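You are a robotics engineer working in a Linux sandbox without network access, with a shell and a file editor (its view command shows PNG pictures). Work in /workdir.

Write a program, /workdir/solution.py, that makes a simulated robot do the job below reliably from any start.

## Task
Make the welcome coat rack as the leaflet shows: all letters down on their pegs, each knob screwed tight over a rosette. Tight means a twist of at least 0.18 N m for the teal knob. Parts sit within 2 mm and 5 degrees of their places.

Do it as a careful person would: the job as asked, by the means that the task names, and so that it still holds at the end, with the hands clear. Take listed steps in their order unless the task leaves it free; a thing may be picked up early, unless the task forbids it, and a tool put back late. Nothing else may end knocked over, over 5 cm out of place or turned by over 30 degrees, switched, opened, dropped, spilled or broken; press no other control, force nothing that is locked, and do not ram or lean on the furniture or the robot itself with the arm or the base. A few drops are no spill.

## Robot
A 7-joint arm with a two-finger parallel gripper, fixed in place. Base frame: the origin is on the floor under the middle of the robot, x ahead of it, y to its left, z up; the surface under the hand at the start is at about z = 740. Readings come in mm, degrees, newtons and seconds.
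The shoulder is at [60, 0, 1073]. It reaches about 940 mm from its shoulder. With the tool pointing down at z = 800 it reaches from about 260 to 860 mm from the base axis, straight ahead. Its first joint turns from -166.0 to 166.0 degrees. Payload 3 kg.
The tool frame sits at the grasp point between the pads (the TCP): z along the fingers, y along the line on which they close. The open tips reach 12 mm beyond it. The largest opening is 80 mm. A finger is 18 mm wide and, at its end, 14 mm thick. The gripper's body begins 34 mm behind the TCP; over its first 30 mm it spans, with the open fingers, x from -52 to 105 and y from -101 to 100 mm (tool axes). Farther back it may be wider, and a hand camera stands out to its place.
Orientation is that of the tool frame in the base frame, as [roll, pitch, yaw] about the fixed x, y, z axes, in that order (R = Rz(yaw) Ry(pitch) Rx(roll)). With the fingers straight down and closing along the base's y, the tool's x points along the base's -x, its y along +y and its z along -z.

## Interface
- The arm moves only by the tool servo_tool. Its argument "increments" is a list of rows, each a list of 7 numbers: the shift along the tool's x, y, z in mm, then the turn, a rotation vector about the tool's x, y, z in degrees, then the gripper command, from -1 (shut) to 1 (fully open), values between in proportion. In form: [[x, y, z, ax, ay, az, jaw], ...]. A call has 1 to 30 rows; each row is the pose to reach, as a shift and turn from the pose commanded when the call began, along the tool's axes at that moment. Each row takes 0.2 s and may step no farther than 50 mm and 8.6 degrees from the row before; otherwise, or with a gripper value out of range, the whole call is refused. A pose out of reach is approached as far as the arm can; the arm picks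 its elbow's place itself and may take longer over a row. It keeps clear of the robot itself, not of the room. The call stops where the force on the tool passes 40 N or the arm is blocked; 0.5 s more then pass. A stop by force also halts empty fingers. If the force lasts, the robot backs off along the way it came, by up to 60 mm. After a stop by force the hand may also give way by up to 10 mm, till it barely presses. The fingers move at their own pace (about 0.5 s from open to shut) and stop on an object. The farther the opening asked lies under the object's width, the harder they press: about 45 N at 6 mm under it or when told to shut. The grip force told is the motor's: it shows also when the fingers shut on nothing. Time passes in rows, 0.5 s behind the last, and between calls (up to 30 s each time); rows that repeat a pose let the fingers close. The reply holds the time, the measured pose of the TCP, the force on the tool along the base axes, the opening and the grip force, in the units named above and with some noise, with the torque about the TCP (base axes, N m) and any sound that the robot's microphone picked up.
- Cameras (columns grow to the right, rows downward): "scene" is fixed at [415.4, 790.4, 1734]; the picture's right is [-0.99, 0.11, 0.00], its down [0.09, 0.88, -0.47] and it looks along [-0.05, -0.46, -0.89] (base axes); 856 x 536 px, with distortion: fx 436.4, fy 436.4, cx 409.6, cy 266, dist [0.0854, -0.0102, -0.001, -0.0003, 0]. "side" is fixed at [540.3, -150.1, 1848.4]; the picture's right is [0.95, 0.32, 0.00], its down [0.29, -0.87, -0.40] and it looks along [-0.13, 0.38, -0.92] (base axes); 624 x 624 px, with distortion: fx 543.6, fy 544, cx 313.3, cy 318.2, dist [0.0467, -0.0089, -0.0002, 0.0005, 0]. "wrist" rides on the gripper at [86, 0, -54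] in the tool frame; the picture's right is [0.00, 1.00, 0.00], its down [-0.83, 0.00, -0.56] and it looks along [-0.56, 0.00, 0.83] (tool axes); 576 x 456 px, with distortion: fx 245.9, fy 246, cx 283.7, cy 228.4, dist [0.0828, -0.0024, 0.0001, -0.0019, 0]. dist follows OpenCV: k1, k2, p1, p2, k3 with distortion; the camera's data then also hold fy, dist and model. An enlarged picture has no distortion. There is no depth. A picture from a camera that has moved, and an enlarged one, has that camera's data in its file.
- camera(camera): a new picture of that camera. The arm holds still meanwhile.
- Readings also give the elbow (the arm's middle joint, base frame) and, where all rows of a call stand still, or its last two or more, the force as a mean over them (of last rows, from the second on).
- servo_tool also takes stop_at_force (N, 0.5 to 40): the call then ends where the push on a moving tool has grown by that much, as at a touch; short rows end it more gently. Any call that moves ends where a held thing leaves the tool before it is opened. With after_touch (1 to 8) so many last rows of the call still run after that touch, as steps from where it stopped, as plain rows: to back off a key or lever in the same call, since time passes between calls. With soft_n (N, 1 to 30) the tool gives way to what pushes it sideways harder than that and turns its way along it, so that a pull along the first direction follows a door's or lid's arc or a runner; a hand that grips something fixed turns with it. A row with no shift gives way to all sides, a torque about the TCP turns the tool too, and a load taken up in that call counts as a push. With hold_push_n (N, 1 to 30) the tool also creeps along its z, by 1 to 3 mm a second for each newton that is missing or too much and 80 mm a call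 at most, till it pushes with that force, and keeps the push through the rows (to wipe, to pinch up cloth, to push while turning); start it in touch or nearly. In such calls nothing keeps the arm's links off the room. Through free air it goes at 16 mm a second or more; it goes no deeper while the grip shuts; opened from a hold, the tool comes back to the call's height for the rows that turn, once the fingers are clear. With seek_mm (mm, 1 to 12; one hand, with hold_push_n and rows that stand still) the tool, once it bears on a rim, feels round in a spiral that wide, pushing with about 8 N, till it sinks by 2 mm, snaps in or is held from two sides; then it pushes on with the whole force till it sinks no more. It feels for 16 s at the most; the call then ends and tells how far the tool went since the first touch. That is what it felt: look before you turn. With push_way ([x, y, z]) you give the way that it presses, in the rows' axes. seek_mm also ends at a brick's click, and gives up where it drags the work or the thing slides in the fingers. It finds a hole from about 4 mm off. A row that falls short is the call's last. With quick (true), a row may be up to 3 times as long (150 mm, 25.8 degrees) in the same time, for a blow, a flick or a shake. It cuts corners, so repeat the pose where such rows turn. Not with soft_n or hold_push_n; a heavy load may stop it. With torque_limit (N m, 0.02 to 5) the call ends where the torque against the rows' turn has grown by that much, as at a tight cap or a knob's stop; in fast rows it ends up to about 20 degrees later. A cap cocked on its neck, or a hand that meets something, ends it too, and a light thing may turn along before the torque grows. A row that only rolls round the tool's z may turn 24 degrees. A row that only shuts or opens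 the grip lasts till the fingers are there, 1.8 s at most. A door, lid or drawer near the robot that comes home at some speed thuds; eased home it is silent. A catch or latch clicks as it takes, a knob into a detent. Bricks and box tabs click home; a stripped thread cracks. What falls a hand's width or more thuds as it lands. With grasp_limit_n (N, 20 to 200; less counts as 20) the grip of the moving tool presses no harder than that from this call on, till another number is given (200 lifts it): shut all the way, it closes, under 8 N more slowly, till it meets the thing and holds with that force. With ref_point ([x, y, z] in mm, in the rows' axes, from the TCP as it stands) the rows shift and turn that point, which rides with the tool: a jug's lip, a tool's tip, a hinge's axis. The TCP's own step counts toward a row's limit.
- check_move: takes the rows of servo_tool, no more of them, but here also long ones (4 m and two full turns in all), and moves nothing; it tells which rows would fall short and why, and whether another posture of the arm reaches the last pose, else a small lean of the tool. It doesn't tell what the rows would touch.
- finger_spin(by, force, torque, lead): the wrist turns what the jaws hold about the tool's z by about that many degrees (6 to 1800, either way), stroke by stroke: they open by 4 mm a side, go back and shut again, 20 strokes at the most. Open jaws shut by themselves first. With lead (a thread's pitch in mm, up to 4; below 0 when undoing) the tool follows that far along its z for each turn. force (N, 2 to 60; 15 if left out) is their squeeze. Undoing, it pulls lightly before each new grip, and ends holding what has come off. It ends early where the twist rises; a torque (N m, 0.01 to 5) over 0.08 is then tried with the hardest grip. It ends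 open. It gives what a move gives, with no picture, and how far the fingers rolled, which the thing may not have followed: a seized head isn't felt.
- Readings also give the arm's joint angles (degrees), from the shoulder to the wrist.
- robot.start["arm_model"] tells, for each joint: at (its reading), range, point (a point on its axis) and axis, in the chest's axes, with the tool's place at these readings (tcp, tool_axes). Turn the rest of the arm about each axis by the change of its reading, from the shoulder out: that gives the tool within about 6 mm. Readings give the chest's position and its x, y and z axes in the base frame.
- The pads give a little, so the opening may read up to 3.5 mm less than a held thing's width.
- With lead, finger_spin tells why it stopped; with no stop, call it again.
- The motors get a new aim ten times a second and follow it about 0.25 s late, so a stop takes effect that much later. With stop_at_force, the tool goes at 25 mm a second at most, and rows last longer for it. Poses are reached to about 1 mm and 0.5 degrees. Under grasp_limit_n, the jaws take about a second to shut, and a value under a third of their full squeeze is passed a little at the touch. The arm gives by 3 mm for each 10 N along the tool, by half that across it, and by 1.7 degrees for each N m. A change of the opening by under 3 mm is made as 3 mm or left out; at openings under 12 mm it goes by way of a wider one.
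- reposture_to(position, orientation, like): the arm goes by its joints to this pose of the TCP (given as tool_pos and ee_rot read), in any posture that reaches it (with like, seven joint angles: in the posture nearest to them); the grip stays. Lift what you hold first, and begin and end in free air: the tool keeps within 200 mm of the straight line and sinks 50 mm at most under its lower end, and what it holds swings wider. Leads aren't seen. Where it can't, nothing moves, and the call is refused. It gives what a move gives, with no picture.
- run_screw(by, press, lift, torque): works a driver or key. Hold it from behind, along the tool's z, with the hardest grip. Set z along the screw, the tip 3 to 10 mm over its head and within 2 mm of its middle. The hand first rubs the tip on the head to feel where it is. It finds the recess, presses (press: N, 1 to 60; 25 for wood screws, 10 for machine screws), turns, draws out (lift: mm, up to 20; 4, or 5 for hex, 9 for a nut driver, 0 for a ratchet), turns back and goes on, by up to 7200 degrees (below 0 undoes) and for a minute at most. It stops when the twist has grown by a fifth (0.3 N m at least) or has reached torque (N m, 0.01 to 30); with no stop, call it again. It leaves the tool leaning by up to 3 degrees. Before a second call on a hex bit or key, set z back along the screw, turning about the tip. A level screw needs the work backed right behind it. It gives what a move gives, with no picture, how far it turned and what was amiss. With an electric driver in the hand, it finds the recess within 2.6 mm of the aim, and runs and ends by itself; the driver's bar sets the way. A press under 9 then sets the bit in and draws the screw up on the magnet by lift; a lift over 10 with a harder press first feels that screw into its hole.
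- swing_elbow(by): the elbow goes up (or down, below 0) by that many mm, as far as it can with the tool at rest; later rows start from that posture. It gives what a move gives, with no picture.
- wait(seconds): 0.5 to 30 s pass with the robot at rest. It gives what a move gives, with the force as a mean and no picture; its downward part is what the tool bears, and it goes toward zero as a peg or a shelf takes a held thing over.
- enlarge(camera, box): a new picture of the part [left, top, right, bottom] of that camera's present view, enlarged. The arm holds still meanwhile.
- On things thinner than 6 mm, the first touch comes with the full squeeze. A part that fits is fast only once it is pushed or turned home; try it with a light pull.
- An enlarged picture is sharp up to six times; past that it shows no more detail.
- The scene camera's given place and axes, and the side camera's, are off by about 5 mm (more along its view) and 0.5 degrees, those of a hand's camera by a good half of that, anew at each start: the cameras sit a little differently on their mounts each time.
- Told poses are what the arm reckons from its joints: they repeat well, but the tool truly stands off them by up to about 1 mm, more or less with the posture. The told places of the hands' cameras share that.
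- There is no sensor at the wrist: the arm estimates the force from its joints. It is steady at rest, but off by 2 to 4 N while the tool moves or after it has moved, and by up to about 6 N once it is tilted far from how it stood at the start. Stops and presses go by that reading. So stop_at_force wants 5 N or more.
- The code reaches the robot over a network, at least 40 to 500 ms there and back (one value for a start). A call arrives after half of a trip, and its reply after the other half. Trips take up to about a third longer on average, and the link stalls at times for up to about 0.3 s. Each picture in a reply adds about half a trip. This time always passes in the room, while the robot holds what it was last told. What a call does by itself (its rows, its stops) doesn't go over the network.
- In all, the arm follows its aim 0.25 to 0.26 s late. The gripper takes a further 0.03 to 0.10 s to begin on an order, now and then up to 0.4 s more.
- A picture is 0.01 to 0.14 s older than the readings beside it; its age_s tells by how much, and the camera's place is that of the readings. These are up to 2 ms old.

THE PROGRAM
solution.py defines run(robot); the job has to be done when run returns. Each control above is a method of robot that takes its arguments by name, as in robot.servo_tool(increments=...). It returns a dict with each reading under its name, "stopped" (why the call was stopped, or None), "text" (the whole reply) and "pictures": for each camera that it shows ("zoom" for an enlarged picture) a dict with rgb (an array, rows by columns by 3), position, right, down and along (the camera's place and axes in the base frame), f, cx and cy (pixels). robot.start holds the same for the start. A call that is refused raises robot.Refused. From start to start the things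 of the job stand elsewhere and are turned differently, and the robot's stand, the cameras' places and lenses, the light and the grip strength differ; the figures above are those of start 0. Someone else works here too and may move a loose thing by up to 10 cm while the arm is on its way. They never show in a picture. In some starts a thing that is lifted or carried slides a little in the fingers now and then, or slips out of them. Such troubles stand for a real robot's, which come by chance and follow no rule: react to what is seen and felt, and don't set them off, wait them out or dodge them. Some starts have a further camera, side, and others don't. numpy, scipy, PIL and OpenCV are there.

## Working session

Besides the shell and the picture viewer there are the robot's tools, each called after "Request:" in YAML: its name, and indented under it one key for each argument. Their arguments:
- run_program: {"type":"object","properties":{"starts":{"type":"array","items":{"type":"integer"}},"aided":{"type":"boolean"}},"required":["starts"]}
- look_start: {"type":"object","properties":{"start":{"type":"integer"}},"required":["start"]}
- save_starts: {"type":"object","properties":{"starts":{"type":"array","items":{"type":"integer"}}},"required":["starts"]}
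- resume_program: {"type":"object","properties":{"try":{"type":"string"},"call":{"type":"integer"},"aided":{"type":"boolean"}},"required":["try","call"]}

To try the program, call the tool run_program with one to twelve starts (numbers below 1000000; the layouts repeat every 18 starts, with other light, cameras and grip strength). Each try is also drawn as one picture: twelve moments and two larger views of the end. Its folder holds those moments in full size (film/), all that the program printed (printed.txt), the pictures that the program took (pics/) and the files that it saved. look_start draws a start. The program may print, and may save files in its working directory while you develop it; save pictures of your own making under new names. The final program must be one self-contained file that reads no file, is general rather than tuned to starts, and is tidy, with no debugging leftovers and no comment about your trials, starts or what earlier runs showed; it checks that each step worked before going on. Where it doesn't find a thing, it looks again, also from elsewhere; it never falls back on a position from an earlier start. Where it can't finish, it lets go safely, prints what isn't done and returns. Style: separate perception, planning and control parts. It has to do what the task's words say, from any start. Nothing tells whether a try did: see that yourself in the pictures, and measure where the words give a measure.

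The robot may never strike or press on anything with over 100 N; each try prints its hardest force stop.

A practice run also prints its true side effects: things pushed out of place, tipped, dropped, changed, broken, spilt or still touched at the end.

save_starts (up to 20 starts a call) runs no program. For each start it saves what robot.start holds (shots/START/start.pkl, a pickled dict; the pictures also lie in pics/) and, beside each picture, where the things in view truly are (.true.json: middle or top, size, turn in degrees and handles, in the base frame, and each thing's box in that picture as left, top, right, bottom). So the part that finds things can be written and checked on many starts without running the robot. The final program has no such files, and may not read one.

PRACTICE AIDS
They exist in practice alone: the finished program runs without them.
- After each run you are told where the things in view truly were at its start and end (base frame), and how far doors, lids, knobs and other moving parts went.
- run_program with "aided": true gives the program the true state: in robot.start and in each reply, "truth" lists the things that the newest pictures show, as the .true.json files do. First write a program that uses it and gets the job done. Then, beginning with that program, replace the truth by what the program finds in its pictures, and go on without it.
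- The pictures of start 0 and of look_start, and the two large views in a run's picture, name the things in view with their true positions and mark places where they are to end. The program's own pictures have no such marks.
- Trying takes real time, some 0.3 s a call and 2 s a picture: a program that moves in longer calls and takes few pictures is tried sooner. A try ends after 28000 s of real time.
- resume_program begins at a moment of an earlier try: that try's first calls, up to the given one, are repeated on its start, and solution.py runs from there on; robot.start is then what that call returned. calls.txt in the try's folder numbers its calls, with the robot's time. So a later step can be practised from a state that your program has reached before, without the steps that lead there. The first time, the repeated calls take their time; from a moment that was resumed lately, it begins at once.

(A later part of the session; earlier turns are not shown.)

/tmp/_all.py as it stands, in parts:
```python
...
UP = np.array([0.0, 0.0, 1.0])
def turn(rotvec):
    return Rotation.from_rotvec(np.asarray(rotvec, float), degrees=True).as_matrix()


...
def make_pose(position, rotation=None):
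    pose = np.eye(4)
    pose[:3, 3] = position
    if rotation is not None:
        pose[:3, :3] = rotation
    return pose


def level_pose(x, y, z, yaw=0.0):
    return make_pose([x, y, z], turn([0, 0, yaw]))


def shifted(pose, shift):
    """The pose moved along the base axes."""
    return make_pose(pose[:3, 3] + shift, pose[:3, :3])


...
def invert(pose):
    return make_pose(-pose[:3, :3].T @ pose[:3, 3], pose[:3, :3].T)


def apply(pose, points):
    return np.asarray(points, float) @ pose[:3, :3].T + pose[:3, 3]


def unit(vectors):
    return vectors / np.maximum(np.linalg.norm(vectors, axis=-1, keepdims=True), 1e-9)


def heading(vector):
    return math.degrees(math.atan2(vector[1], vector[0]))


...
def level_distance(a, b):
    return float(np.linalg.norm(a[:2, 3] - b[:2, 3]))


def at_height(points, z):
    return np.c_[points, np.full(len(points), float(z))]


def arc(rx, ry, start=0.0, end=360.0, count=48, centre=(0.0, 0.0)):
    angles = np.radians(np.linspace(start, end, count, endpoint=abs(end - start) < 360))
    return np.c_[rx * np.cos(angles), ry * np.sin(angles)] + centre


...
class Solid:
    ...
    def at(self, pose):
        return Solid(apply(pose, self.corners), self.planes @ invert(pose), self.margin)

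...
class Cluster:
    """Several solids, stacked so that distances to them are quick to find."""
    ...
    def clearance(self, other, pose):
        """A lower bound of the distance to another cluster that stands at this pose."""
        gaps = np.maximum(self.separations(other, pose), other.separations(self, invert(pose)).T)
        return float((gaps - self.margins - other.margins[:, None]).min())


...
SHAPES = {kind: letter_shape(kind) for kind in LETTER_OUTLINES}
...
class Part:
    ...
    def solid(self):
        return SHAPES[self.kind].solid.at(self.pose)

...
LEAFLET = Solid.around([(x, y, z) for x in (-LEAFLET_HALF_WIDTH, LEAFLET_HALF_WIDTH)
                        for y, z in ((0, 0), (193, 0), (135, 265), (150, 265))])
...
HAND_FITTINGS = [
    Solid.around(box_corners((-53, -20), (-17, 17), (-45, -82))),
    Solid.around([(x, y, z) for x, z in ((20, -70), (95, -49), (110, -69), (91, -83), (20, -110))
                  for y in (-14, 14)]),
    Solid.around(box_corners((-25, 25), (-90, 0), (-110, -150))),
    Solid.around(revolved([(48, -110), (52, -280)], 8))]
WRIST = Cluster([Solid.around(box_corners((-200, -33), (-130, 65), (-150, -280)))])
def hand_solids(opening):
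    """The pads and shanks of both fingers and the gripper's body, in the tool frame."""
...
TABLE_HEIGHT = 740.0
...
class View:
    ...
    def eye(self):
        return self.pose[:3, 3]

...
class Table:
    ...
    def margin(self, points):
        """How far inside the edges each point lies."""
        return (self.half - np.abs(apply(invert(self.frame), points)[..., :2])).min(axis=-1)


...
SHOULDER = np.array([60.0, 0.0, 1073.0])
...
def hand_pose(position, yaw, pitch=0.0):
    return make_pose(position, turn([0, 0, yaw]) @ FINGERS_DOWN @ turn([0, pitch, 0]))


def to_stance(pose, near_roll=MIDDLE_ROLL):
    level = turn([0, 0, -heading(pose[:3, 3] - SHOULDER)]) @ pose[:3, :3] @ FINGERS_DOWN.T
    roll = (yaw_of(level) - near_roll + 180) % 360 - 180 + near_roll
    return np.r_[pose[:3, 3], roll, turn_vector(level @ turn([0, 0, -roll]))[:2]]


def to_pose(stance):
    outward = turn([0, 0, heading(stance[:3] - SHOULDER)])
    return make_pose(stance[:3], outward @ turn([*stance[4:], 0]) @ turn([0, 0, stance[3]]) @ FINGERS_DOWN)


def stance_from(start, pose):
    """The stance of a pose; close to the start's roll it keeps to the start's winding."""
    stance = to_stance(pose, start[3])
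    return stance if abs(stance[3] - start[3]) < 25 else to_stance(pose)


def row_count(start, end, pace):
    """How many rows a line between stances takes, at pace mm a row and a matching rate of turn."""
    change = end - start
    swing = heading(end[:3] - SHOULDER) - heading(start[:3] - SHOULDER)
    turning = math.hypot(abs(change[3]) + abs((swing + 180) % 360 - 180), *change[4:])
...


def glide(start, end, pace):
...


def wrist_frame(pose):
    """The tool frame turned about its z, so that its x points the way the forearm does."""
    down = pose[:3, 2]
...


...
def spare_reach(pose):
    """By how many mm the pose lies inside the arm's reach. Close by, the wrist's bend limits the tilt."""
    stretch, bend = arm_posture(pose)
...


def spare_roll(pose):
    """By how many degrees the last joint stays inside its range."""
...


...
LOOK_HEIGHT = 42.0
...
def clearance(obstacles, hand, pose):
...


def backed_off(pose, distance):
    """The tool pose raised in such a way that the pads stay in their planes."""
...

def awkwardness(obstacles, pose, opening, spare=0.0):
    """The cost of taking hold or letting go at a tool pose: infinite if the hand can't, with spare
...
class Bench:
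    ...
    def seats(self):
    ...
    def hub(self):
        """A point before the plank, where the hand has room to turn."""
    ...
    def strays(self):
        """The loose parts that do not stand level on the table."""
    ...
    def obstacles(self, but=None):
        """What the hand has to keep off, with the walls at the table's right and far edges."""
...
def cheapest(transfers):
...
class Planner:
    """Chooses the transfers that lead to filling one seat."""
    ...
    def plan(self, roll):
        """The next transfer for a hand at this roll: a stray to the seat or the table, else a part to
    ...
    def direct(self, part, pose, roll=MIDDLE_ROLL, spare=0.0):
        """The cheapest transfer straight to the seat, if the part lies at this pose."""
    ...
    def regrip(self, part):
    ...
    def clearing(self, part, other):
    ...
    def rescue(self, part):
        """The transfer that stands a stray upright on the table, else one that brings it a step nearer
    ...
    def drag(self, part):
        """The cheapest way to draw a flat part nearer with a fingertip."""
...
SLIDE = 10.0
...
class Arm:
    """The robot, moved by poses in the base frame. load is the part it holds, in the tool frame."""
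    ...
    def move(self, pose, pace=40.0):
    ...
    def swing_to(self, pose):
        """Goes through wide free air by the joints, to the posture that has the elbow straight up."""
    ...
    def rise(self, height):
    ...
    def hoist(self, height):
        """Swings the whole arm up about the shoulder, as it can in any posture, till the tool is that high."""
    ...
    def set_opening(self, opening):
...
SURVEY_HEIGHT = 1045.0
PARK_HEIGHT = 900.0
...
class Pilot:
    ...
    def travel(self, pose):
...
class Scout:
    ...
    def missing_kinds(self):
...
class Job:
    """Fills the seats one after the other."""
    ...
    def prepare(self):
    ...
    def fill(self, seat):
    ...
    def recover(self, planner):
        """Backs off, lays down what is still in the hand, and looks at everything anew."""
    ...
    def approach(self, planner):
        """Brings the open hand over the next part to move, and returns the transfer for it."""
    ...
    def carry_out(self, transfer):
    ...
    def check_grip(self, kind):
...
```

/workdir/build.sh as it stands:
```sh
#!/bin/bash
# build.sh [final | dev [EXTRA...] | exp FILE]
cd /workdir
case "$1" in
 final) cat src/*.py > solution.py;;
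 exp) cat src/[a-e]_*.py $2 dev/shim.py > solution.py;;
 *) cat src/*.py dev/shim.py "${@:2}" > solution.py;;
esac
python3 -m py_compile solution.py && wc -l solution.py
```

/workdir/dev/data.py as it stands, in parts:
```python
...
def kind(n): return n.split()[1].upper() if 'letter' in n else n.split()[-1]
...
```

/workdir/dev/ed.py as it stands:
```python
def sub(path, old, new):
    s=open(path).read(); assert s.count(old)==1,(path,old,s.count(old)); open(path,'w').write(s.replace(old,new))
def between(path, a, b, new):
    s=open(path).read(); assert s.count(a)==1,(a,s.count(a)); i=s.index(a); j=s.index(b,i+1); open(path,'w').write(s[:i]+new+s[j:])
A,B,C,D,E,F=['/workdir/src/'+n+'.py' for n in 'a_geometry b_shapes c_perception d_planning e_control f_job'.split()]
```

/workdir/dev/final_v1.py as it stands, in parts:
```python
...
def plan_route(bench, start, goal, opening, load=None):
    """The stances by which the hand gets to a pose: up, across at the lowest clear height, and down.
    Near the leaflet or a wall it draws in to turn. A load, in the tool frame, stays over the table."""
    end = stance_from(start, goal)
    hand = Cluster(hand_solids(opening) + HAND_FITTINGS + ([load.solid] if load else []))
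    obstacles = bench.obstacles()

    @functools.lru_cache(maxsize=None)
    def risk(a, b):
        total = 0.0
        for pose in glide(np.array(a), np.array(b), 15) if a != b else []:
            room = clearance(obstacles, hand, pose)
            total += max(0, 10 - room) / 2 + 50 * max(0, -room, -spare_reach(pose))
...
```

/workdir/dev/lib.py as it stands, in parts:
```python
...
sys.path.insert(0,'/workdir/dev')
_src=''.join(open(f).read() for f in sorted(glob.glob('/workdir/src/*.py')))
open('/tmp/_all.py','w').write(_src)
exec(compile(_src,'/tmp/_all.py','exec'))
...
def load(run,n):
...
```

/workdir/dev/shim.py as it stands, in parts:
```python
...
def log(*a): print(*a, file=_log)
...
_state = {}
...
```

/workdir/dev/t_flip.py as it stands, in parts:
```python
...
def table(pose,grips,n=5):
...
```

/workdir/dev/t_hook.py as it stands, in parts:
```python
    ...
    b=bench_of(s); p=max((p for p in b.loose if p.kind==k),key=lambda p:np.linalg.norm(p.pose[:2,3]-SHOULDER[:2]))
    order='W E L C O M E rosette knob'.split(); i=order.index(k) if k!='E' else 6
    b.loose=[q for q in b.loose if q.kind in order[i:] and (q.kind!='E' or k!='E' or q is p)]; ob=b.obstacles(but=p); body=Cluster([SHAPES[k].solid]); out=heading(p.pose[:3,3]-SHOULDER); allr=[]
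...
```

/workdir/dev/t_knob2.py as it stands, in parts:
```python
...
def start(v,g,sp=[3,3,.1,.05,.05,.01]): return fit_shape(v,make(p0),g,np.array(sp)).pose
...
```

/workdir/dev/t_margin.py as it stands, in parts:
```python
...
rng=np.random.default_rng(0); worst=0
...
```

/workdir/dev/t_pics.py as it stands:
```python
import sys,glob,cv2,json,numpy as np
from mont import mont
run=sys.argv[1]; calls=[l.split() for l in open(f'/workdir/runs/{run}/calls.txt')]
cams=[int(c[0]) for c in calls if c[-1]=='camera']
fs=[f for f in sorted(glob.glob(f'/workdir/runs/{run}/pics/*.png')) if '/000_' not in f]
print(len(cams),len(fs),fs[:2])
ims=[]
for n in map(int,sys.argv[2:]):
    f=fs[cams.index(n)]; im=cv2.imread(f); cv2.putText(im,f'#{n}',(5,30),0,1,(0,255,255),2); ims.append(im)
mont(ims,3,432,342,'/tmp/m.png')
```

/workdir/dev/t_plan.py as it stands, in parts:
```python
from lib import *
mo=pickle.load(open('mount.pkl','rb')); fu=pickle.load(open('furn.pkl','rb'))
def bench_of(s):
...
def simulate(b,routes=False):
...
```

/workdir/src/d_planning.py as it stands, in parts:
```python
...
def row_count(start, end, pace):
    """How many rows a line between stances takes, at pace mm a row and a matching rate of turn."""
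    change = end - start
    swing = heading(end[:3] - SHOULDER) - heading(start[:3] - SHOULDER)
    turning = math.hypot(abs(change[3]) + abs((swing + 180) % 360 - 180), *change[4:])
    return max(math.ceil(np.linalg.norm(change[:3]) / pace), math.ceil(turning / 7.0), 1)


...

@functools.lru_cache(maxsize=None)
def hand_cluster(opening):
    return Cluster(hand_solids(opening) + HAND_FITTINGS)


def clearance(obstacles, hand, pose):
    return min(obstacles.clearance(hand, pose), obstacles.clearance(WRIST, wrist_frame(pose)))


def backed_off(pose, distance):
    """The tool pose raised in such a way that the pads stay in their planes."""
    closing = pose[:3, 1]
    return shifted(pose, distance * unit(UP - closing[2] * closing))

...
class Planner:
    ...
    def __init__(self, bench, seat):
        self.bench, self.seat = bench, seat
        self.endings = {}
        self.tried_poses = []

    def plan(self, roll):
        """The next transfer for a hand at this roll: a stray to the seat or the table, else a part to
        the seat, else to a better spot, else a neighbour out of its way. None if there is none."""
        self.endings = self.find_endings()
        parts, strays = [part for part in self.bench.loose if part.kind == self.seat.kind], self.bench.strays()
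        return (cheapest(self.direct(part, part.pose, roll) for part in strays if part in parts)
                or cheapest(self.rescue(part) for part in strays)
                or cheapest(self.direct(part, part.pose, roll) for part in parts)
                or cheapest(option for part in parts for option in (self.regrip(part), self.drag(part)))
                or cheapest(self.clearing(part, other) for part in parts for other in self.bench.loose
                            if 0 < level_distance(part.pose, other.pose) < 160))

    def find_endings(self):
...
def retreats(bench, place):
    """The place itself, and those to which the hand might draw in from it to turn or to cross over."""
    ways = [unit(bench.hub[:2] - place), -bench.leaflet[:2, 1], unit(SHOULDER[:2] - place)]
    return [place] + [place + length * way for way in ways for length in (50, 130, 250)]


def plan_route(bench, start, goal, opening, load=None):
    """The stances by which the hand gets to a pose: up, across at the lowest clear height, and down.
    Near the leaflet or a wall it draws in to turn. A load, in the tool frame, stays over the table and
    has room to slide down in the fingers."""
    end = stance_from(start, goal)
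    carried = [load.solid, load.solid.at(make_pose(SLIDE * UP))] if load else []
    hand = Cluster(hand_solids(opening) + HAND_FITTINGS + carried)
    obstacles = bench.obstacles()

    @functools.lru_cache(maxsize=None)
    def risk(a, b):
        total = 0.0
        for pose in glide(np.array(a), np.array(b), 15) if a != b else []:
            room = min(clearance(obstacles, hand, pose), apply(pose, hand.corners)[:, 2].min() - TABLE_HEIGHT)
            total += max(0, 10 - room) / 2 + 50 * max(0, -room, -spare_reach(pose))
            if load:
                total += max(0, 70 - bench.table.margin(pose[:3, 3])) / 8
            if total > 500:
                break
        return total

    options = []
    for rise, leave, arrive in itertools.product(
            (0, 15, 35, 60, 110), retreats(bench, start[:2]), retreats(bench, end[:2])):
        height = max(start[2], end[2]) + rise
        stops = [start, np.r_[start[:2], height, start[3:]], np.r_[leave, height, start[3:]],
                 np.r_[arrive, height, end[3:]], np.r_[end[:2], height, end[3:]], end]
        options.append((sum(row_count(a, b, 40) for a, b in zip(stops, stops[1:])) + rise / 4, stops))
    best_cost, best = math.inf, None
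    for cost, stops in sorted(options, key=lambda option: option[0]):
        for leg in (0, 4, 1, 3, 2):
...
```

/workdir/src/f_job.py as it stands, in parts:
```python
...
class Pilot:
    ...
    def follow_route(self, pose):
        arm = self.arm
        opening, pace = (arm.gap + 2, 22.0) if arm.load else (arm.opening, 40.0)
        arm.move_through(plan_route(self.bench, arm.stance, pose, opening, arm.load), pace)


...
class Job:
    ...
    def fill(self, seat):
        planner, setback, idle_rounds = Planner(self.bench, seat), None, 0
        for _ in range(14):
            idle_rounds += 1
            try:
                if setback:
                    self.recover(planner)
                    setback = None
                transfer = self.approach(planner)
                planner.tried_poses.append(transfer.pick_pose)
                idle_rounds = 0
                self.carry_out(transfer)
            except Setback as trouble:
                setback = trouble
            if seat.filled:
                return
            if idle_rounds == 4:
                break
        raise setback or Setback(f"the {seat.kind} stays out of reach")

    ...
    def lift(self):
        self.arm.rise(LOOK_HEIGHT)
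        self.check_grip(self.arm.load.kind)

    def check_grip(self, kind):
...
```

```bash
cd /workdir/dev; cat > /tmp/e2.py <<'EOF'
from ed import *
sub(D,'''    change = end - start
    swing = heading(end[:3] - SHOULDER) - heading(start[:3] - SHOULDER)
    turning = math.hypot(abs(change[3]) + abs((swing + 180) % 360 - 180), *change[4:])
''','''    change, outward = end - start, unit(np.linspace(start[:2], end[:2], 9) - SHOULDER[:2])
    swing = 8 * math.degrees(np.linalg.norm(np.diff(outward, axis=0), axis=1).max())
    turning = math.hypot(abs(change[3]) + swing, *change[4:])
''')
EOF
PYTHONPATH=. python3 /tmp/e2.py; python3 t_margin.py | tail -1
cat > t_far.py <<'EOF'
from t_plan import *
# after a slip at a far pick: is there still a plan?
order='W E L C O M E rosette knob'.split(); rng=np.random.default_rng(0); tot=collections.Counter()
def solve(b,seat):
    P=Planner(b,seat); out=''
    for k in range(6):
        t=P.plan(180)
        if t is None: return out+'!'
        if t.seat: return out+'.'
        out+='h' if t.grip.hooks else 'r'; t.part.pose=t.goal
    return out+'?'
for s in range(18):
    for i in range(13):
        b=bench_of(s); p=b.loose[i]; r=level_distance(p.pose,make_pose(SHOULDER))
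        if r<812: continue
        res=[]
        for n in range(int(sys.argv[1])):
            b=bench_of(s); p=b.loose[i]; j=order.index(p.kind) if p.kind!='E' else 6
            b.loose=[q for q in b.loose if q is p or (q.kind in order[j+1:] and q.kind!=p.kind)]
            seat=[x for x in b.seats if x.kind==p.kind][-1]
            for x in b.seats[:b.seats.index(seat)]: x.filled=True
            p0=p.pose
            while True:
                p.pose=shifted(p0,[*rng.normal(0,22,2),0])@level_pose(0,0,0,rng.normal(0,20))
                if b.obstacles(but=p).clearance(Cluster([p.solid]),np.eye(4))>0 and b.table.margin(p.pose[:3,3])>10: break
            rr=level_distance(p.pose,make_pose(SHOULDER)); x=solve(b,seat); res.append(x+(f'{rr:.0f}' if x[-1]!='.' else '')); tot[x[-1]]+=1
        print(s,p.kind,int(r),' '.join(res),flush=True)
print(tot)
EOF
time python3 t_far.py 10
```

```text
largest turn in a row 7.997578422570781
0 M 838 r. r. h. r. . r. r. r. r. r.
0 knob 823 r. r. r. r. r. r. r. r. . r.
0 knob 816 r. r. r. . . r. r. . r. r.
1 E 855 hhr. r. hh. h. h. hr. !847 !879 !880 h.
2 L 864 hr. r. hhr. hr. hr. hr. hr. r. hr. r.
2 M 825 r. r. r. r. h. r. r. . . r.
3 W 845 r. r. r. r. r. . r. r. hr. r.
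3 rosette 839 r. r. hr. r. r. r. r. r. h. h.
5 O 841 r. r. r. hr. r. hr. r. hr. r. r.
5 M 821 hr. r. . r. r. r. . r. . .
6 C 820 r. r. r. r. . r. r. . r. r.
6 O 854 r. hr. r. r. r. r. hr. r. h. hr.
7 O 839 hr. r. hr. r. r. r. h. r. h. h.
8 O 818 r. r. r. r. r. h. h. hr. r. r.
9 C 852 hr. h. h. hr. hh. hr. hr. hr. hr. h.
9 rosette 813 r. r. r. r. r. r. r. r. r. r.
10 C 813 r. . . r. r. r. r. r. hr. r.
12 W 833 r. r. h. r. r. r. r. r. r. r.
13 W 824 hr. hr. r. h. h. hr. h. . r. hr.
15 C 880 hr. rhr. hr. hr. hr. r!904 hr. hhr. hr. r!916
16 M 838 r. . r. r. r. r. r. r. r. r.
16 E 841 hr. !844 hr. hr. hr. hh. hr. !821 !861 hr.
17 rosette 864 h. hr. h. r!906 hr. h. r. rhr. r. r.
Counter({'.': 221, '!': 9})
real	9m7.729s
user	9m7.625s
sys	0m0.100s
```

```bash
cd /workdir/dev; cat > /tmp/e3.py <<'EOF'
from ed import *
sub(D,'''def plan_route(bench, start, goal, opening, load=None):
''','''def laden_hand(opening, load):
    """The hand with its load, if any, and with room for the load to slide down in the fingers."""
    carried = [load.solid, load.solid.at(make_pose(SLIDE * UP))] if load else []
    return Cluster(hand_solids(opening) + HAND_FITTINGS + carried)


def plan_lift(bench, pose, opening, load):
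    """The pose to which a load is lifted: where there is room, in from the table's edges and from the
    end of the arm's reach."""
    hand, obstacles, top = laden_hand(opening, load), bench.obstacles(), backed_off(pose, LOOK_HEIGHT)

    def exposure(goal):
        return max(0, 110 - bench.table.margin(goal[:3, 3])) + max(0, np.linalg.norm(goal[:3, 3] - SHOULDER) - 810)

    def is_clear(goal):
        way = glide(to_stance(pose), to_stance(goal), 6)
        return all(clearance(obstacles, hand, stop) > 4 and min(spare_reach(stop), spare_roll(stop)) > 0
                   for stop in way)

    slants = [shifted(top, shift) for shift in at_height(arc(45, 45, count=12), 0)]
    return min([top] + [goal for goal in slants if exposure(goal) < exposure(top) - 10 and is_clear(goal)],
               key=exposure)


def plan_route(bench, start, goal, opening, load=None):
''')
sub(D,'''    Near the leaflet or a wall it draws in to turn. A load, in the tool frame, stays over the table and
    has room to slide down in the fingers."""
    end = stance_from(start, goal)
    carried = [load.solid, load.solid.at(make_pose(SLIDE * UP))] if load else []
    hand = Cluster(hand_solids(opening) + HAND_FITTINGS + carried)
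    obstacles = bench.obstacles()
''','''    Near the leaflet or a wall it draws in to turn. A load, in the tool frame, stays over the table."""
    end, hand, obstacles = stance_from(start, goal), laden_hand(opening, load), bench.obstacles()
''')
sub(F,'''        self.arm.rise(LOOK_HEIGHT)
        self.check_grip(self.arm.load.kind)
''','''        arm = self.arm
        arm.move(plan_lift(self.bench, arm.pose, arm.gap + 2, arm.load), 12.0)
        self.check_grip(arm.load.kind)
''')
# every pose that the hand sets out for counts as tried, whatever comes of it
sub(F,'''                transfer = self.approach(planner)
                planner.tried_poses.append(transfer.pick_pose)
                idle_rounds = 0
                self.carry_out(transfer)
            except Setback as trouble:
                setback = trouble
''','''                transfer = self.approach(planner)
                idle_rounds = 0
                self.carry_out(transfer)
            except Setback as trouble:
                setback = trouble
            planner.note_try()
''')
sub(D,'''        self.tried_poses = []
''','''        self.latest_pose, self.tried_poses = None, []
''')
sub(D,'''        return (cheapest(self.direct(part, part.pose, roll) for part in strays if part in parts)
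                or cheapest(self.rescue(part) for part in strays)
                or cheapest(self.direct(part, part.pose, roll) for part in parts)
                or cheapest(option for part in parts for option in (self.regrip(part), self.drag(part)))
                or cheapest(self.clearing(part, other) for part in parts for other in self.bench.loose
                            if 0 < level_distance(part.pose, other.pose) < 160))
''','''        transfer = (cheapest(self.direct(part, part.pose, roll) for part in strays if part in parts)
                    or cheapest(self.rescue(part) for part in strays)
                    or cheapest(self.direct(part, part.pose, roll) for part in parts)
                    or cheapest(option for part in parts for option in (self.regrip(part), self.drag(part)))
                    or cheapest(self.clearing(part, other) for part in parts for other in self.bench.loose
                                if 0 < level_distance(part.pose, other.pose) < 160))
        self.latest_pose = transfer and transfer.pick_pose
        return transfer

    def note_try(self):
        """Counts the latest plan as tried, so that another is preferred if the need comes up again."""
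        if self.latest_pose is not None:
            self.tried_poses.append(self.latest_pose)
        self.latest_pose = None
''')
EOF
PYTHONPATH=. python3 /tmp/e3.py; cat > t_lift.py <<'EOF'
from t_plan import *
for s in range(18):
    b=bench_of(s); out=[]; t0=time.time()
    for seat in b.seats:
        P=Planner(b,seat)
        for k in range(5):
            t=P.plan(180)
            if t is None: out.append('!!'); break
            if not t.grip.hooks:
                b.loose.remove(t.part); g=plan_lift(b,t.pick_pose,t.grip.width+2,Part(t.part.kind,invert(t.grip.pose))); b.loose.append(t.part)
                f=lambda T:f'{b.table.margin(T[:3,3]):.0f}/{np.linalg.norm(T[:3,3]-SHOULDER):.0f}'
                a=backed_off(t.pick_pose,42); moved=level_distance(a,g)>1
                if moved or b.table.margin(a[:3,3])<80 or np.linalg.norm(a[:3,3]-SHOULDER)>850: out.append(t.part.kind[0]+f(a)+('>'+f(g) if moved else '*'))
            else: out.append('hook')
            if t.seat: b.loose.remove(t.part); seat.filled=True; break
            t.part.pose=t.goal
    print(s,'%.0fs'%(time.time()-t0),' '.join(out),flush=True)
EOF
(python3 t_lift.py > /tmp/lift.txt &) ; python3 t_plan.py $(seq 0 17); sleep 5; cat /tmp/lift.txt
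```

```text
0 12s W3 E2 L7 C4 O2 <M p18 r143>144 R852>793 d60 c5> M3 E6 r3 r2 r2 k0 <k p17 r320>319 R882>827 d60 c4> k1 <k p17 r141>139 R875>822 d60 c4> k0 worst 9
1 10s W4 E2 L5 C3 O5 M3 <EHOOK p33 r324>321 R896>855 d60 c17> <E p9 r294>292 R827>772 d60 c8> E3 r3 r2 r3 k0 k0 k1 worst 7
2 12s W2 E3 <LHOOK p20 r331>329 R847>793 d60 c11> <L p20 r205>206 R836>782 d60 c4> L2 C3 O4 <M p12 r192>192 R831>771 d60 c5> M3 E3 r3 r2 r5 k0 k0 k0 worst 11
3 15s <W p21 r198>196 R847>791 d60 c6> W3 E2 L3 C5 O6 <M p-10 r147>154 R436>411 d60 c4> M7 E3 r2 r2 <r p21 r162>165 R897>818 d90 c6> r3 k0 k1 <k p7 r252>254 R842>812 d35 c4> k1 worst 9
4 11s W5 E2 L4 C3 <O p12 r236>239 R826>778 d60 c4> O2 M3 E3 r2 r3 <r p11 r206>205 R859>828 d35 c2> r2 k0 k0 <k p10 r327>325 R862>831 d35 c2> k1 worst 8
5 15s W3 E3 L6 C3 <O p26 r329>302 R854>780 d90 c9> O2 <M p12 r185>184 R824>793 d35 c3> M2 E3 r4 r5 r5 k0 k0 k2 worst 6
6 14s W6 E3 L3 <C p20 r335>335 R834>775 d60 c4> C2 <O p21 r194>192 R863>776 d90 c8> O2 M3 E3 r3 r2 r3 k0 k1 k2 worst 11
7 10s W3 E2 L3 C3 <O p27 r334>305 R864>776 d90 c9> O3 M6 E3 r3 r2 r3 k0 k0 k4 worst 6
8 15s W3 E3 <L p7 r127>127 R794>760 d35 c3> L3 C3 <O p12 r174>172 R838>784 d60 c8> O3 M6 <E p0 r240>181 R690>701 d0 c3> E4 r2 r2 r4 k0 k0 k1 worst 8
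9 10s W2 E3 L4 <CHOOK p28 r349>348 R875>815 d60 c11> C8 O2 M5 E4 r2 r2 <r p10 r151>148 R871>820 d60 c4> r2 k0 k0 k0 worst 14
10 13s W3 E3 L3 <C p10 r328>330 R867>815 d60 c4> C2 <O p15 r291>289 R863>810 d60 c10> O4 M8 E3 r3 r2 r6 k0 k0 k1 worst 6
11 9s W4 E3 L5 C3 O3 M7 E6 r3 r6 r7 k0 k0 <k p12 r74>73 R786>754 d35 c6> k3 worst 6
12 15s <W p22 r182>182 R906>846 d60 c8> W3 E2 L2 C3 O3 M6 [route -2 n4] <E p14 r310>306 R850>779 d90 c9> E3 r3 r2 r2 k0 k1 <k p6 r121>119 R733>705 d35 c2> k0 worst -2
13 13s <W p18 r308>276 R834>720 d125 c9> W4 E4 L5 <C p12 r302>303 R816>781 d35 c4> C2 O3 M5 E4 r2 r5 [route -2 n5] [route 3 n2] <r p9 r76>78 R842>792 d60 c9> r3 k0 k0 k2 worst -2
14 6s W3 E4 L2 C3 O3 M5 E6 r3 r2 r2 k0 k0 k0 worst 12
15 15s W4 E3 L3 <CHOOK p25 r314>311 R854>809 d60 c14> <C p21 r200>226 R857>743 d125 c10> C4 O3 <M p11 r153>122 R782>789 d0 c3> M3 E3 r2 r2 r4 k0 k0 k1 worst 8
16 20s W4 E4 L4 C3 O3 <M p20 r158>160 R834>785 d60 c4> M3 <EHOOK p28 r338>336 R892>841 d60 c17> <E p24 r301>299 R807>786 d35 c8> E2 r3 [route 4 n2] [route 4 n2] r4 r5 k1 k1 k5 worst 4
17 7s W3 E4 L3 C4 O2 M5 E4 r2 r4 <r p35 r327>236 R920>705 d220 c16> r2 k0 k0 k1 worst 6
0 6s E59/725>103/700 L55/508>87/518 O67/578>111/551 M84/867>116/830 E44/450>87/483 r44/640>88/657 r63/583>75/617 k82/864>114/821 k34/857>77/819 k89/808>121/809
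1 6s W45/694>77/672 E67/585>111/623 C59/791>102/757 O73/511>84/520 hook E164/851>176/809 r76/653>119/638 r72/522>104/556
2 7s E84/657>96/677 hook L80/866>112/824 C60/777>104/744 M187/852>210/811 r26/479>69/515 k95/668>127/677 k76/783>120/754 k55/583>87/584
3 9s W86/868>118/828 W85/819>97/778 E90/620>122/627 O44/450>88/483 M69/494>81/490 M53/461>85/482 r57/881>100/849 r68/809>112/793 k57/521>101/558 k179/828>191/786
4 7s W54/543>66/536 L96/603>140/631 O69/853>101/812 E64/705>108/672 r60/725>92/730 r62/533>94/570 r95/846>126/806 r125/820>168/792 k167/848>198/808
5 10s E64/643>96/641 L69/485>101/503 O73/882>105/841 M183/844>223/810 E74/765>118/731 r87/521>119/558 r105/819>116/778 r76/474>108/499 k76/633>120/618 k83/483>115/517
6 8s W79/520>110/545 E78/807>109/811 L93/623>125/631 C146/863>177/822 O59/895>102/862 O86/817>97/779 E71/732>110/710 k80/609>112/619 k64/829>107/803
7 4s E61/666>102/649 L51/565>95/592 C93/782>125/793 O188/880>203/838 M57/505>69/509 r67/609>110/646 r51/535>94/573 k53/679>97/660 k208/834>196/799
8 9s W130/823>118/797 E47/588>91/625 L65/833>109/799 L85/822>116/780 C50/720>82/717 O202/863>213/821 M53/506>65/526 r59/506>91/529 k50/719>94/690
9 4s W71/807>103/766 E55/553>99/591 L94/713>125/721 hook C188/839>232/815 M55/525>87/561 r68/697>112/680 r75/858>107/817
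10 8s E99/654>121/613 C74/858>113/823 O135/851>180/810 M48/438* E65/606>110/581 r42/450>87/485 k79/527>101/525
11 3s E40/571>85/594 L50/712>84/676 O59/747>104/714 M99/464>122/495 E73/488>118/518 r64/464>109/495 r91/432>130/463 k90/776>112/804 k82/617>121/621
12 10s W49/896>88/859 W71/821>116/799 E95/646>125/608 C76/722>115/684 M39/469* k62/823>107/802 k39/734>84/708 k72/709>111/704
13 8s W183/854>191/821 E57/540>101/564 C40/850>72/808 C64/819>107/787 M95/496>107/499 E132/826>121/797 r63/810>106/800 r62/462>94/491 k44/473>88/510
14 2s L77/813>121/791 O73/560>117/551 M86/503>118/520 E76/473>88/481 r67/573>79/607 k59/700>102/714
15 10s E41/571>84/592 hook C130/881>119/850 O71/691>115/655 E76/770>120/737 r72/747>116/736 r60/498>103/535 k81/598>113/602 k89/808>133/800 k47/522>91/558
16 15s L64/620>107/644 C75/801>118/771 O16/689>59/653 M62/861>106/832 hook E170/829>159/796 r45/676>89/656 r141/838>173/798 k59/761>103/747 k41/503>85/541 k222/834>210/799
17 3s E45/719>88/686 O69/588>113/615 M42/496>54/498 E54/639>86/641 r71/508>83/523 r32/904>43/863 k134/821>178/793 k53/737>97/721 k68/528>100/564
```

```bash
cd /workdir/dev; diff <(cat src_v3/*.py) <(cat ../src/*.py) | grep -c '^[<>]'; sed -e "s#/workdir/src/\*.py#/workdir/dev/src_v3/*.py#" -e 's#/tmp/_all.py#/tmp/_all3.py#g' lib.py > /tmp/lib.py; sed 's/^from lib import \*/exec(open("\/tmp\/lib.py").read())/' t_plan.py > /tmp/t_plan3.py; PYTHONPATH=. python3 /tmp/t_plan3.py 12 13 16
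```

```text
127Traceback (most recent call last):
  File "/tmp/t_plan3.py", line 1, in <module>
    exec(open("/tmp/lib.py").read())
    ~~~~^^^^^^^^^^^^^^^^^^^^^^^^^^^^
  File "<string>", line 5, in <module>
  File "/tmp/_all3.py", line 13, in <module>
    import cv2
ModuleNotFoundError: No module named 'cv2'
```

```bash
cd /workdir/dev; echo "PP=$PYTHONPATH"; cp /tmp/t_plan3.py t_plan3.py; python3 t_plan3.py 12 13 16; rm t_plan3.py
```

```text
12 14s <W p30 r362>332 R905>843 d60 c8> W3 E2 L2 C3 O3 M3 [route 1 n4] <E p22 r310>306 R850>779 d90 c9> E3 r3 r2 r2 k0 k1 <k p-12 r121>119 R733>705 d35 c2> k0 worst 1
13 13s [route 3 n3] <W p30 r308>338 R834>737 d90 c8> W5 E3 L5 <C p22 r302>303 R816>781 d35 c4> C2 O3 M3 E4 r2 r2 [route 0 n4] [route 3 n2] <r p36 r76>78 R842>792 d60 c9> r3 k0 k0 k0 worst 0
16 19s W4 E4 L4 C3 O3 <M p-22 r158>160 R834>785 d60 c4> M3 <EHOOK p43 r315>312 R888>846 d60 c16> [route 4 n2] [route 3 n2] <E p12 r301>300 R818>785 d35 c5> E2 r3 [route 4 n2] [route 4 n2] r4 r5 k0 k0 k5 worst 3
```

```bash
cd /workdir/dev; cat > t_r2.py <<'EOF'
from t_plan import *
import t_plan
_pr=plan_route
def pr(b,a,g,op,load=None):
    r=_pr(b,a,g,op,load); hand=Cluster(hand_solids(op)+HAND_FITTINGS+([load.solid] if load else [])); ob=b.obstacles()
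    legs=[min((ob.clearance(hand,p),ob.clearance(WRIST,wrist_frame(p)),*to_stance(p).round()) for p in glide(u,v,5)) for u,v in zip([a]+r,r)]
    legs2=[min(ob.clearance(WRIST,wrist_frame(p)) for p in glide(u,v,5)) for u,v in zip([a]+r,r)]
    if min(min(l[0] for l in legs),min(legs2))<2:
        print('route from',a.round())
        for s,l,w in zip(r,legs,legs2):
            p=to_pose(np.array(l[2:])); leaf=Cluster([LEAFLET.at(b.leaflet)]).clearance(hand,p)
            print('   ',s.round(),'hand %.0f (leaflet %.0f) wrist %.0f'%(l[0],leaf,w),np.array(l[2:]))
    return r
t_plan.plan_route=pr
for s in (12,13): simulate(bench_of(s),True)
EOF
python3 t_r2.py
```

```text
route from [ 585. -145.  818.  105.   -0.    0.]
    [ 585. -145.  833.  105.   -0.    0.] hand 33 (leaflet 108) wrist 191 [ 585. -145.  823.  105.   -0.    0.]
    [430.  51. 833. 105.  -0.   0.] hand 38 (leaflet 225) wrist 200 [455.  20. 833. 105.  -0.   0.]
    [822. 217. 833. 310. -17. -14.] hand -3 (leaflet 2) wrist 67 [790. 203. 833. 293. -15. -13.]
    [822. 217. 799. 310. -17. -14.] hand 1 (leaflet 6) wrist 52 [822. 217. 828. 310. -17. -14.]
route from [389. 336. 819. 164.   0.   0.]
    [389. 336. 834. 164.   0.   0.] hand 29 (leaflet 203) wrist 191 [389. 336. 824. 164.   0.   0.]
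    [300. 241. 834. 164.   0.   0.] hand 39 (leaflet 234) wrist 201 [368. 314. 834. 164.   0.   0.]
    [732. 315. 834.  76.  35.  -9.] hand -2 (leaflet 2) wrist 59 [727. 314. 834.  77.  34.  -9.]
    [766. 351. 834.  76.  35.  -9.] hand 0 (leaflet 5) wrist 57 [735. 318. 834.  76.  35.  -9.]
    [766. 351. 800.  76.  35.  -9.] hand 2 (leaflet 7) wrist 55 [766. 351. 829.  76.  35.  -9.]
```

```bash
cd /workdir/dev; cat > e4.py <<'EOF'
from ed import *
sub(D,'''    ways = [unit(bench.hub[:2] - place), -bench.leaflet[:2, 1], unit(SHOULDER[:2] - place)]
''','''    across, back = bench.leaflet[:2, 0], bench.leaflet[:2, 1]
    aside = math.copysign(0.5, across @ (place - bench.leaflet[:2, 3])) * across - back
    ways = unit(np.array([bench.hub[:2] - place, -back, aside, SHOULDER[:2] - place]))
''')
between(D,'''    @functools.lru_cache(maxsize=None)
    def risk(a, b):''','''    options = []
    for rise''','''    @functools.lru_cache(maxsize=None)
    def risk(a, b):
        total, done, count = 0.0, 0, 3 * row_count(np.array(a), np.array(b), 15) if a != b else 0
        while done < count and total < 500:
            pose = to_pose(a + np.subtract(b, a) * (done + 1) / count)
            room = min(clearance(obstacles, hand, pose), apply(pose, hand.corners)[:, 2].min() - TABLE_HEIGHT)
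            overhang = max(0, 70 - bench.table.margin(pose[:3, 3])) if load else 0
            stride = int(np.clip(room / 7, 1, 6))
            total += stride * (max(0, 10 - room) / 6 + 17 * max(0, -room, -spare_reach(pose)) + overhang / 24)
            done += stride
        return total

''')
EOF
python3 e4.py; (python3 t_plan.py 0 1 2 3 4 5 6 7 8 > /tmp/p1.txt &); python3 t_plan.py 9 10 11 12 13 14 15 16 17 > /tmp/p2.txt; sleep 8; cat /tmp/p1.txt /tmp/p2.txt | awk '{print $1,$2,$(NF)}' | tr '\n' ';'; python3 t_r2.py
```

```text
0 18s 9;1 15s 8;2 19s 7;3 20s 9;4 18s 8;5 20s 6;6 19s 11;7 15s 6;8 21s 8;9 15s 14;10 19s 8;11 14s 7;12 21s 1;13 20s -0;14 11s 12;15 24s 9;16 28s 4;17 13s 6;route from [ 585. -145.  818.  105.   -0.    0.]
    [705. 273. 818. 310. -17. -14.] hand 18 (leaflet 43) wrist 128 [669. 148. 818. 249. -12. -10.]
    [822. 217. 818. 310. -17. -14.] hand 1 (leaflet 6) wrist 61 [822. 217. 818. 310. -17. -14.]
    [822. 217. 799. 310. -17. -14.] hand 1 (leaflet 6) wrist 52 [822. 217. 813. 310. -17. -14.]
route from [389. 336. 819. 164.   0.   0.]
    [352. 212. 819. 164.   0.   0.] hand 24 (leaflet 232) wrist 186 [377. 298. 819. 164.   0.   0.]
    [751. 303. 819.  76.  35.  -9.] hand -0 (leaflet 25) wrist 41 [751. 303. 819.  76.  35.  -9.]
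    [766. 351. 819.  76.  35.  -9.] hand 2 (leaflet 23) wrist 42 [753. 308. 819.  76.  35.  -9.]
    [766. 351. 800.  76.  35.  -9.] hand 2 (leaflet 7) wrist 55 [766. 351. 814.  76.  35.  -9.]
```

```bash
cd /workdir; cat > dev/exp/hoist.py <<'EOF'

# ---- experiment: leave a flipped posture
def run(robot):
    robot.start['pictures'] = robot.camera(camera='wrist')['pictures']
    a = Arm(robot)
    try: a.rise(60)
    except Shortfall as e: log('short', a.stance)
    a.hoist(SURVEY_HEIGHT); log(a.stance)
    a.swing_to(to_pose(np.r_[430, 380, PARK_HEIGHT, 180, 0, 0])); log(a.stance)
EOF
./build.sh exp dev/exp/hoist.py
```

```text
1609 solution.py
```

Request:
resume_program:
  try: "033_start130"
  call: 312
  aided: false

```text
start 130: the program crashed; ended at 538 s after 3 calls; force stops 0; side effects: none; picture: runs/041_start130/film.png
truly, at the start (base frame, mm): blue plank middle [460.0, 389.0, 761.0], turned -45.0 degrees; wooden w letter middle [212.0, 436.0, 748.0], turned -30.0 degrees; wooden e letter middle [124.0, 646.0, 748.0], turned 159.0 degrees; wooden l letter middle [169.0, 518.0, 748.0], turned -153.0 degrees; wooden c letter middle [200.0, 608.0, 748.0], turned 162.0 degrees; wooden o letter middle [271.0, 780.0, 748.0], turned -49.0 degrees; wooden m letter middle [453.0, 576.0, 748.0], turned -137.0 degrees; wooden e letter middle [349.0, 670.0, 748.0], turned -35.0 degrees; gilt rosette middle [727.0, 63.0, 745.0], turned -119.0 degrees; gilt rosette middle [832.0, 215.0, 745.0], turned -33.0 degrees; gilt rosette middle [487.0, 161.0, 745.0], turned 168.0 degrees; teal knob middle [811.0, 294.0, 758.0], turned -12.0 degrees; teal knob middle [663.0, 100.0, 758.0], turned -105.0 degrees; teal knob middle [628.0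, 418.0, 758.0], turned 104.0 degrees; coat rack leaflet middle [631.0, 630.0, 873.0], turned -47.0 degrees
truly, at the end (base frame, mm): blue plank middle [460.0, 389.0, 761.0], turned -45.0 degrees; wooden w letter middle [366.0, 533.0, 770.0], turned -44.0 degrees; wooden e letter middle [615.0, 285.0, 770.0], turned -45.0 degrees; wooden l letter middle [446.0, 454.0, 770.0], turned -45.0 degrees; wooden c letter middle [484.0, 416.0, 770.0], turned -44.0 degrees; wooden o letter middle [525.0, 375.0, 770.0], turned -45.0 degrees; wooden m letter middle [572.0, 327.0, 770.0], turned -45.0 degrees; wooden e letter middle [412.0, 488.0, 770.0], turned -45.0 degrees; gilt rosette middle [329.0, 463.0, 767.0], turned -14.0 degrees; gilt rosette middle [534.0, 259.0, 767.0], turned -45.0 degrees; gilt rosette middle [432.0, 361.0, 767.0], turned -165.0 degrees; teal knob middle [811.0, 294.0, 758.0], turned -12.0 degrees; teal knob middle [663.0, 100.0, 758.0], turned -105.0 degrees; teal knob middle [427.0, 218.0, 756.0], turned 110.0 degrees
Traceback (most recent call last):
  File "solution.py", line 1609, in run
    _run(_Spy(robot))
    ~~~~^^^^^^^^^^^^^
  File "solution.py", line 1537, in run
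    a.hoist(SURVEY_HEIGHT); log(a.stance)
            ^^^^^^^^^^^^^
NameError: name 'SURVEY_HEIGHT' is not defined
```

```bash
cd /workdir; cut -c1-260 runs/041_start130/log.txt
```

```text
#1 picture {'camera': 'wrist'}
#2 t536.8 servo n7  [415.9, 221.6, 899.0] [177.5, 38.9, 140.3] F [-0.1, 0.8, 1.7] gap 79.7 j [103, 38, -55, 125, 164, -32, -72] out of reach, approached as far as the arm can: row 1 (row 1: joint 5, 6 at its end (1 is at the shoulder); short by 11.0 mm and 0.0
#3 t537.8 servo n7  [416.1, 220.5, 907.8] [177.5, 38.8, 140.3] F [-0.6, -0.4, 1.2] gap 79.7 j [104, 36, -56, 125, 163, -33, -72] out of reach, approached as far as the arm can: row 2 (row 2: joint 5, 6 at its end (1 is at the shoulder); short by 11.0 mm and 1.
short [416.1  220.5  907.8  109.41 -35.9  -14.89]
```

```bash
cd /workdir; sed -i 's/SURVEY_HEIGHT/1045/; s/PARK_HEIGHT/900/' dev/exp/hoist.py; ./build.sh exp dev/exp/hoist.py
```

```text
1609 solution.py
```

Request:
resume_program:
  try: "033_start130"
  call: 312
  aided: false

```text
start 130: the program ran to its end; ended at 546 s after 5 calls; force stops 0; side effects: none; picture: runs/042_start130/film.png
truly, at the start (base frame, mm): blue plank middle [460.0, 389.0, 761.0], turned -45.0 degrees; wooden w letter middle [212.0, 436.0, 748.0], turned -30.0 degrees; wooden e letter middle [124.0, 646.0, 748.0], turned 159.0 degrees; wooden l letter middle [169.0, 518.0, 748.0], turned -153.0 degrees; wooden c letter middle [200.0, 608.0, 748.0], turned 162.0 degrees; wooden o letter middle [271.0, 780.0, 748.0], turned -49.0 degrees; wooden m letter middle [453.0, 576.0, 748.0], turned -137.0 degrees; wooden e letter middle [349.0, 670.0, 748.0], turned -35.0 degrees; gilt rosette middle [727.0, 63.0, 745.0],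 turned -119.0 degrees; gilt rosette middle [832.0, 215.0, 745.0], turned -33.0 degrees; gilt rosette middle [487.0, 161.0, 745.0], turned 168.0 degrees; teal knob middle [811.0, 294.0, 758.0], turned -12.0 degrees; teal knob middle [663.0, 100.0, 758.0], turned -105.0 degrees; teal knob middle [628.0, 418.0, 758.0], turned 104.0 degrees; coat rack leaflet middle [631.0, 630.0, 873.0], turned -47.0 degrees
truly, at the end (base frame, mm): blue plank middle [460.0, 389.0, 761.0], turned -45.0 degrees; wooden w letter middle [366.0, 533.0, 770.0], turned -44.0 degrees; wooden e letter middle [615.0, 285.0, 770.0], turned -45.0 degrees; wooden l letter middle [446.0, 454.0, 770.0], turned -45.0 degrees; wooden c letter middle [484.0, 416.0, 770.0], turned -44.0 degrees; wooden o letter middle [525.0, 375.0, 770.0], turned -45.0 degrees; wooden m letter middle [572.0, 327.0, 770.0], turned -45.0 degrees; wooden e letter middle [412.0, 488.0, 770.0], turned -45.0 degrees; gilt rosette middle [329.0, 463.0, 767.0], turned -14.0 degrees; gilt rosette middle [534.0, 259.0, 767.0], turned -45.0 degrees; gilt rosette middle [432.0, 361.0, 767.0], turned -165.0 degrees; teal knob middle [811.0, 294.0, 758.0], turned -12.0 degrees; teal knob middle [663.0, 100.0, 758.0], turned -105.0 degrees; teal knob middle [427.0, 218.0, 756.0], turned 110.0 degrees; coat rack leaflet middle [631.0, 630.0, 873.0], turned -47.0 degrees
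```

```bash
cd /workdir; cut -c1-200 runs/042_start130/log.txt; cd dev; python3 t_pics.py 033_start130 228 233 236 239 242 245
```

```text
#1 picture {'camera': 'wrist'}
#2 t536.8 servo n7  [415.9, 221.6, 899.0] [177.5, 38.9, 140.3] F [-0.1, 0.8, 1.7] gap 79.7 j [103, 38, -55, 125, 164, -32, -72] out of reach, approached as far as the arm can: row 1 (row 1: joint 5, 6
#3 t537.8 servo n7  [416.1, 220.5, 907.8] [177.5, 38.8, 140.3] F [-0.6, -0.4, 1.2] gap 79.7 j [104, 36, -56, 125, 163, -33, -72] out of reach, approached as far as the arm can: row 2 (row 2: joint 5, 
short [416.1  220.5  907.8  109.41 -35.9  -14.89]
#4 t541.1 servo n14  [440.6, 236.0, 1045.7] [153.7, 42.2, 124.9] F [-0.8, -0.2, 1.0] gap 79.7 j [130, 35, -88, 126, 163, -33, -72]
[ 440.6   236.   1045.7   103.4   -37.37  -30.74]
#5 t545.7 repos n0  [430.1, 380.3, 900.2] [179.8, -0.1, -134.4] F [-1.0, 1.9, -1.3] gap 79.7 j [54, 12, -8, 131, 3, 37, -2]
[430.1  380.3  900.2  179.82   0.2    0.1 ]
58 58 ['/workdir/runs/033_start130/pics/003_wrist.png', '/workdir/runs/033_start130/pics/004_scene.png']
```

View /tmp/m.png

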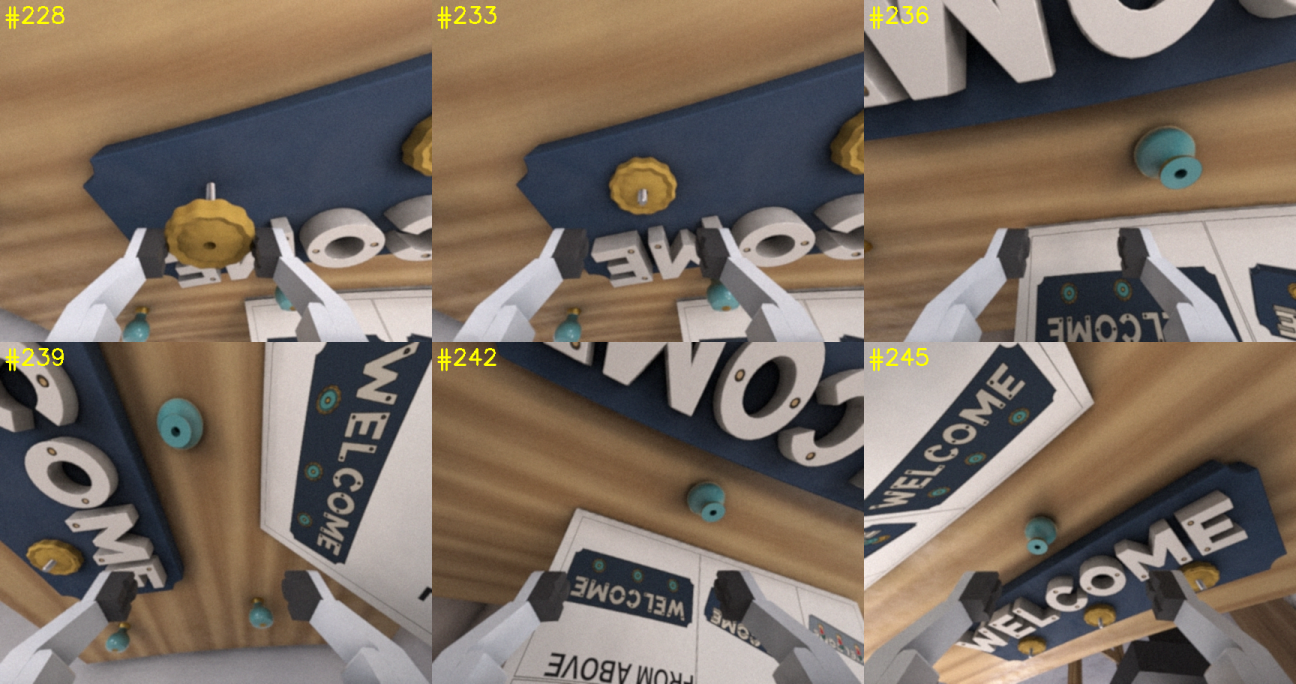

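```bash
cd /workdir; cat > dev/exp/flips2.py <<'EOF'

# ---- experiment: let a knob fall again and again, and count how often it is stood up
import random as _random
class _Dropped(Exception): pass
def _thread_on2(self, seat, goal):
    arm, bench = self.arm, self.bench
    rnd = _state.setdefault('rnd', _random.Random(int(abs(bench.plank[0, 3]) * 100)))
    if _state['episode'] == _EPISODES: raise _Dropped
    obstacles = bench.obstacles()
    for _ in range(40000):
        p = apply(bench.table.frame, [*(bench.table.half * [rnd.uniform(-0.6, 1), rnd.uniform(-1, 1)]), rnd.uniform(55, 70)])
        pose = hand_pose(p, rnd.uniform(0, 360), rnd.choice((-1, 1)) * rnd.uniform(60, 90))
        if bench.table.margin(p) > 105 and np.linalg.norm(p - SHOULDER) < 850 and obstacles.clearance(Cluster([SHAPES['knob'].solid]), make_pose(p * [1, 1, 0] + 740 * UP)) > 15 and awkwardness(obstacles, pose, 80.0, 6) < 2: break
    else:
        print('no drop pose'); raise _Dropped
    self.pilot.travel(shifted(pose, 50 * UP)); arm.move(pose, 12.0)
    arm.set_opening(self.grip.opening); arm.load = None; arm.move(shifted(pose, 50 * UP), 12.0)
    log('FORCED DROP', p); raise _Dropped
Job.thread_on = _thread_on2
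_EPISODES = 5
def _assemble(self):
    self.prepare(); seat = self.bench.seats[11]; out = []
    for s in self.bench.seats[7:10]: s.filled = False
    for _state['episode'] in range(_EPISODES + 1):
        n = self.arm.robot.n
        try:
            if _state['episode']:
                self.recover(Planner(self.bench, seat)); out.append(f'#{n}{[round(p.tilt) for p in self.bench.strays()]}{self.scout.missing_kinds() or ""}')
            self.fill(seat)
        except _Dropped: out.append(f'+{self.arm.robot.n - n}{[round(p.tilt) for p in self.bench.strays()] or ""}')
        except Setback as e: out.append(f'GAVE UP {e}'); break
    print(*out)
Job.assemble = _assemble
Job.withdraw = lambda self: None
EOF
./build.sh dev dev/exp/flips2.py
```

```text
2066 solution.py
```

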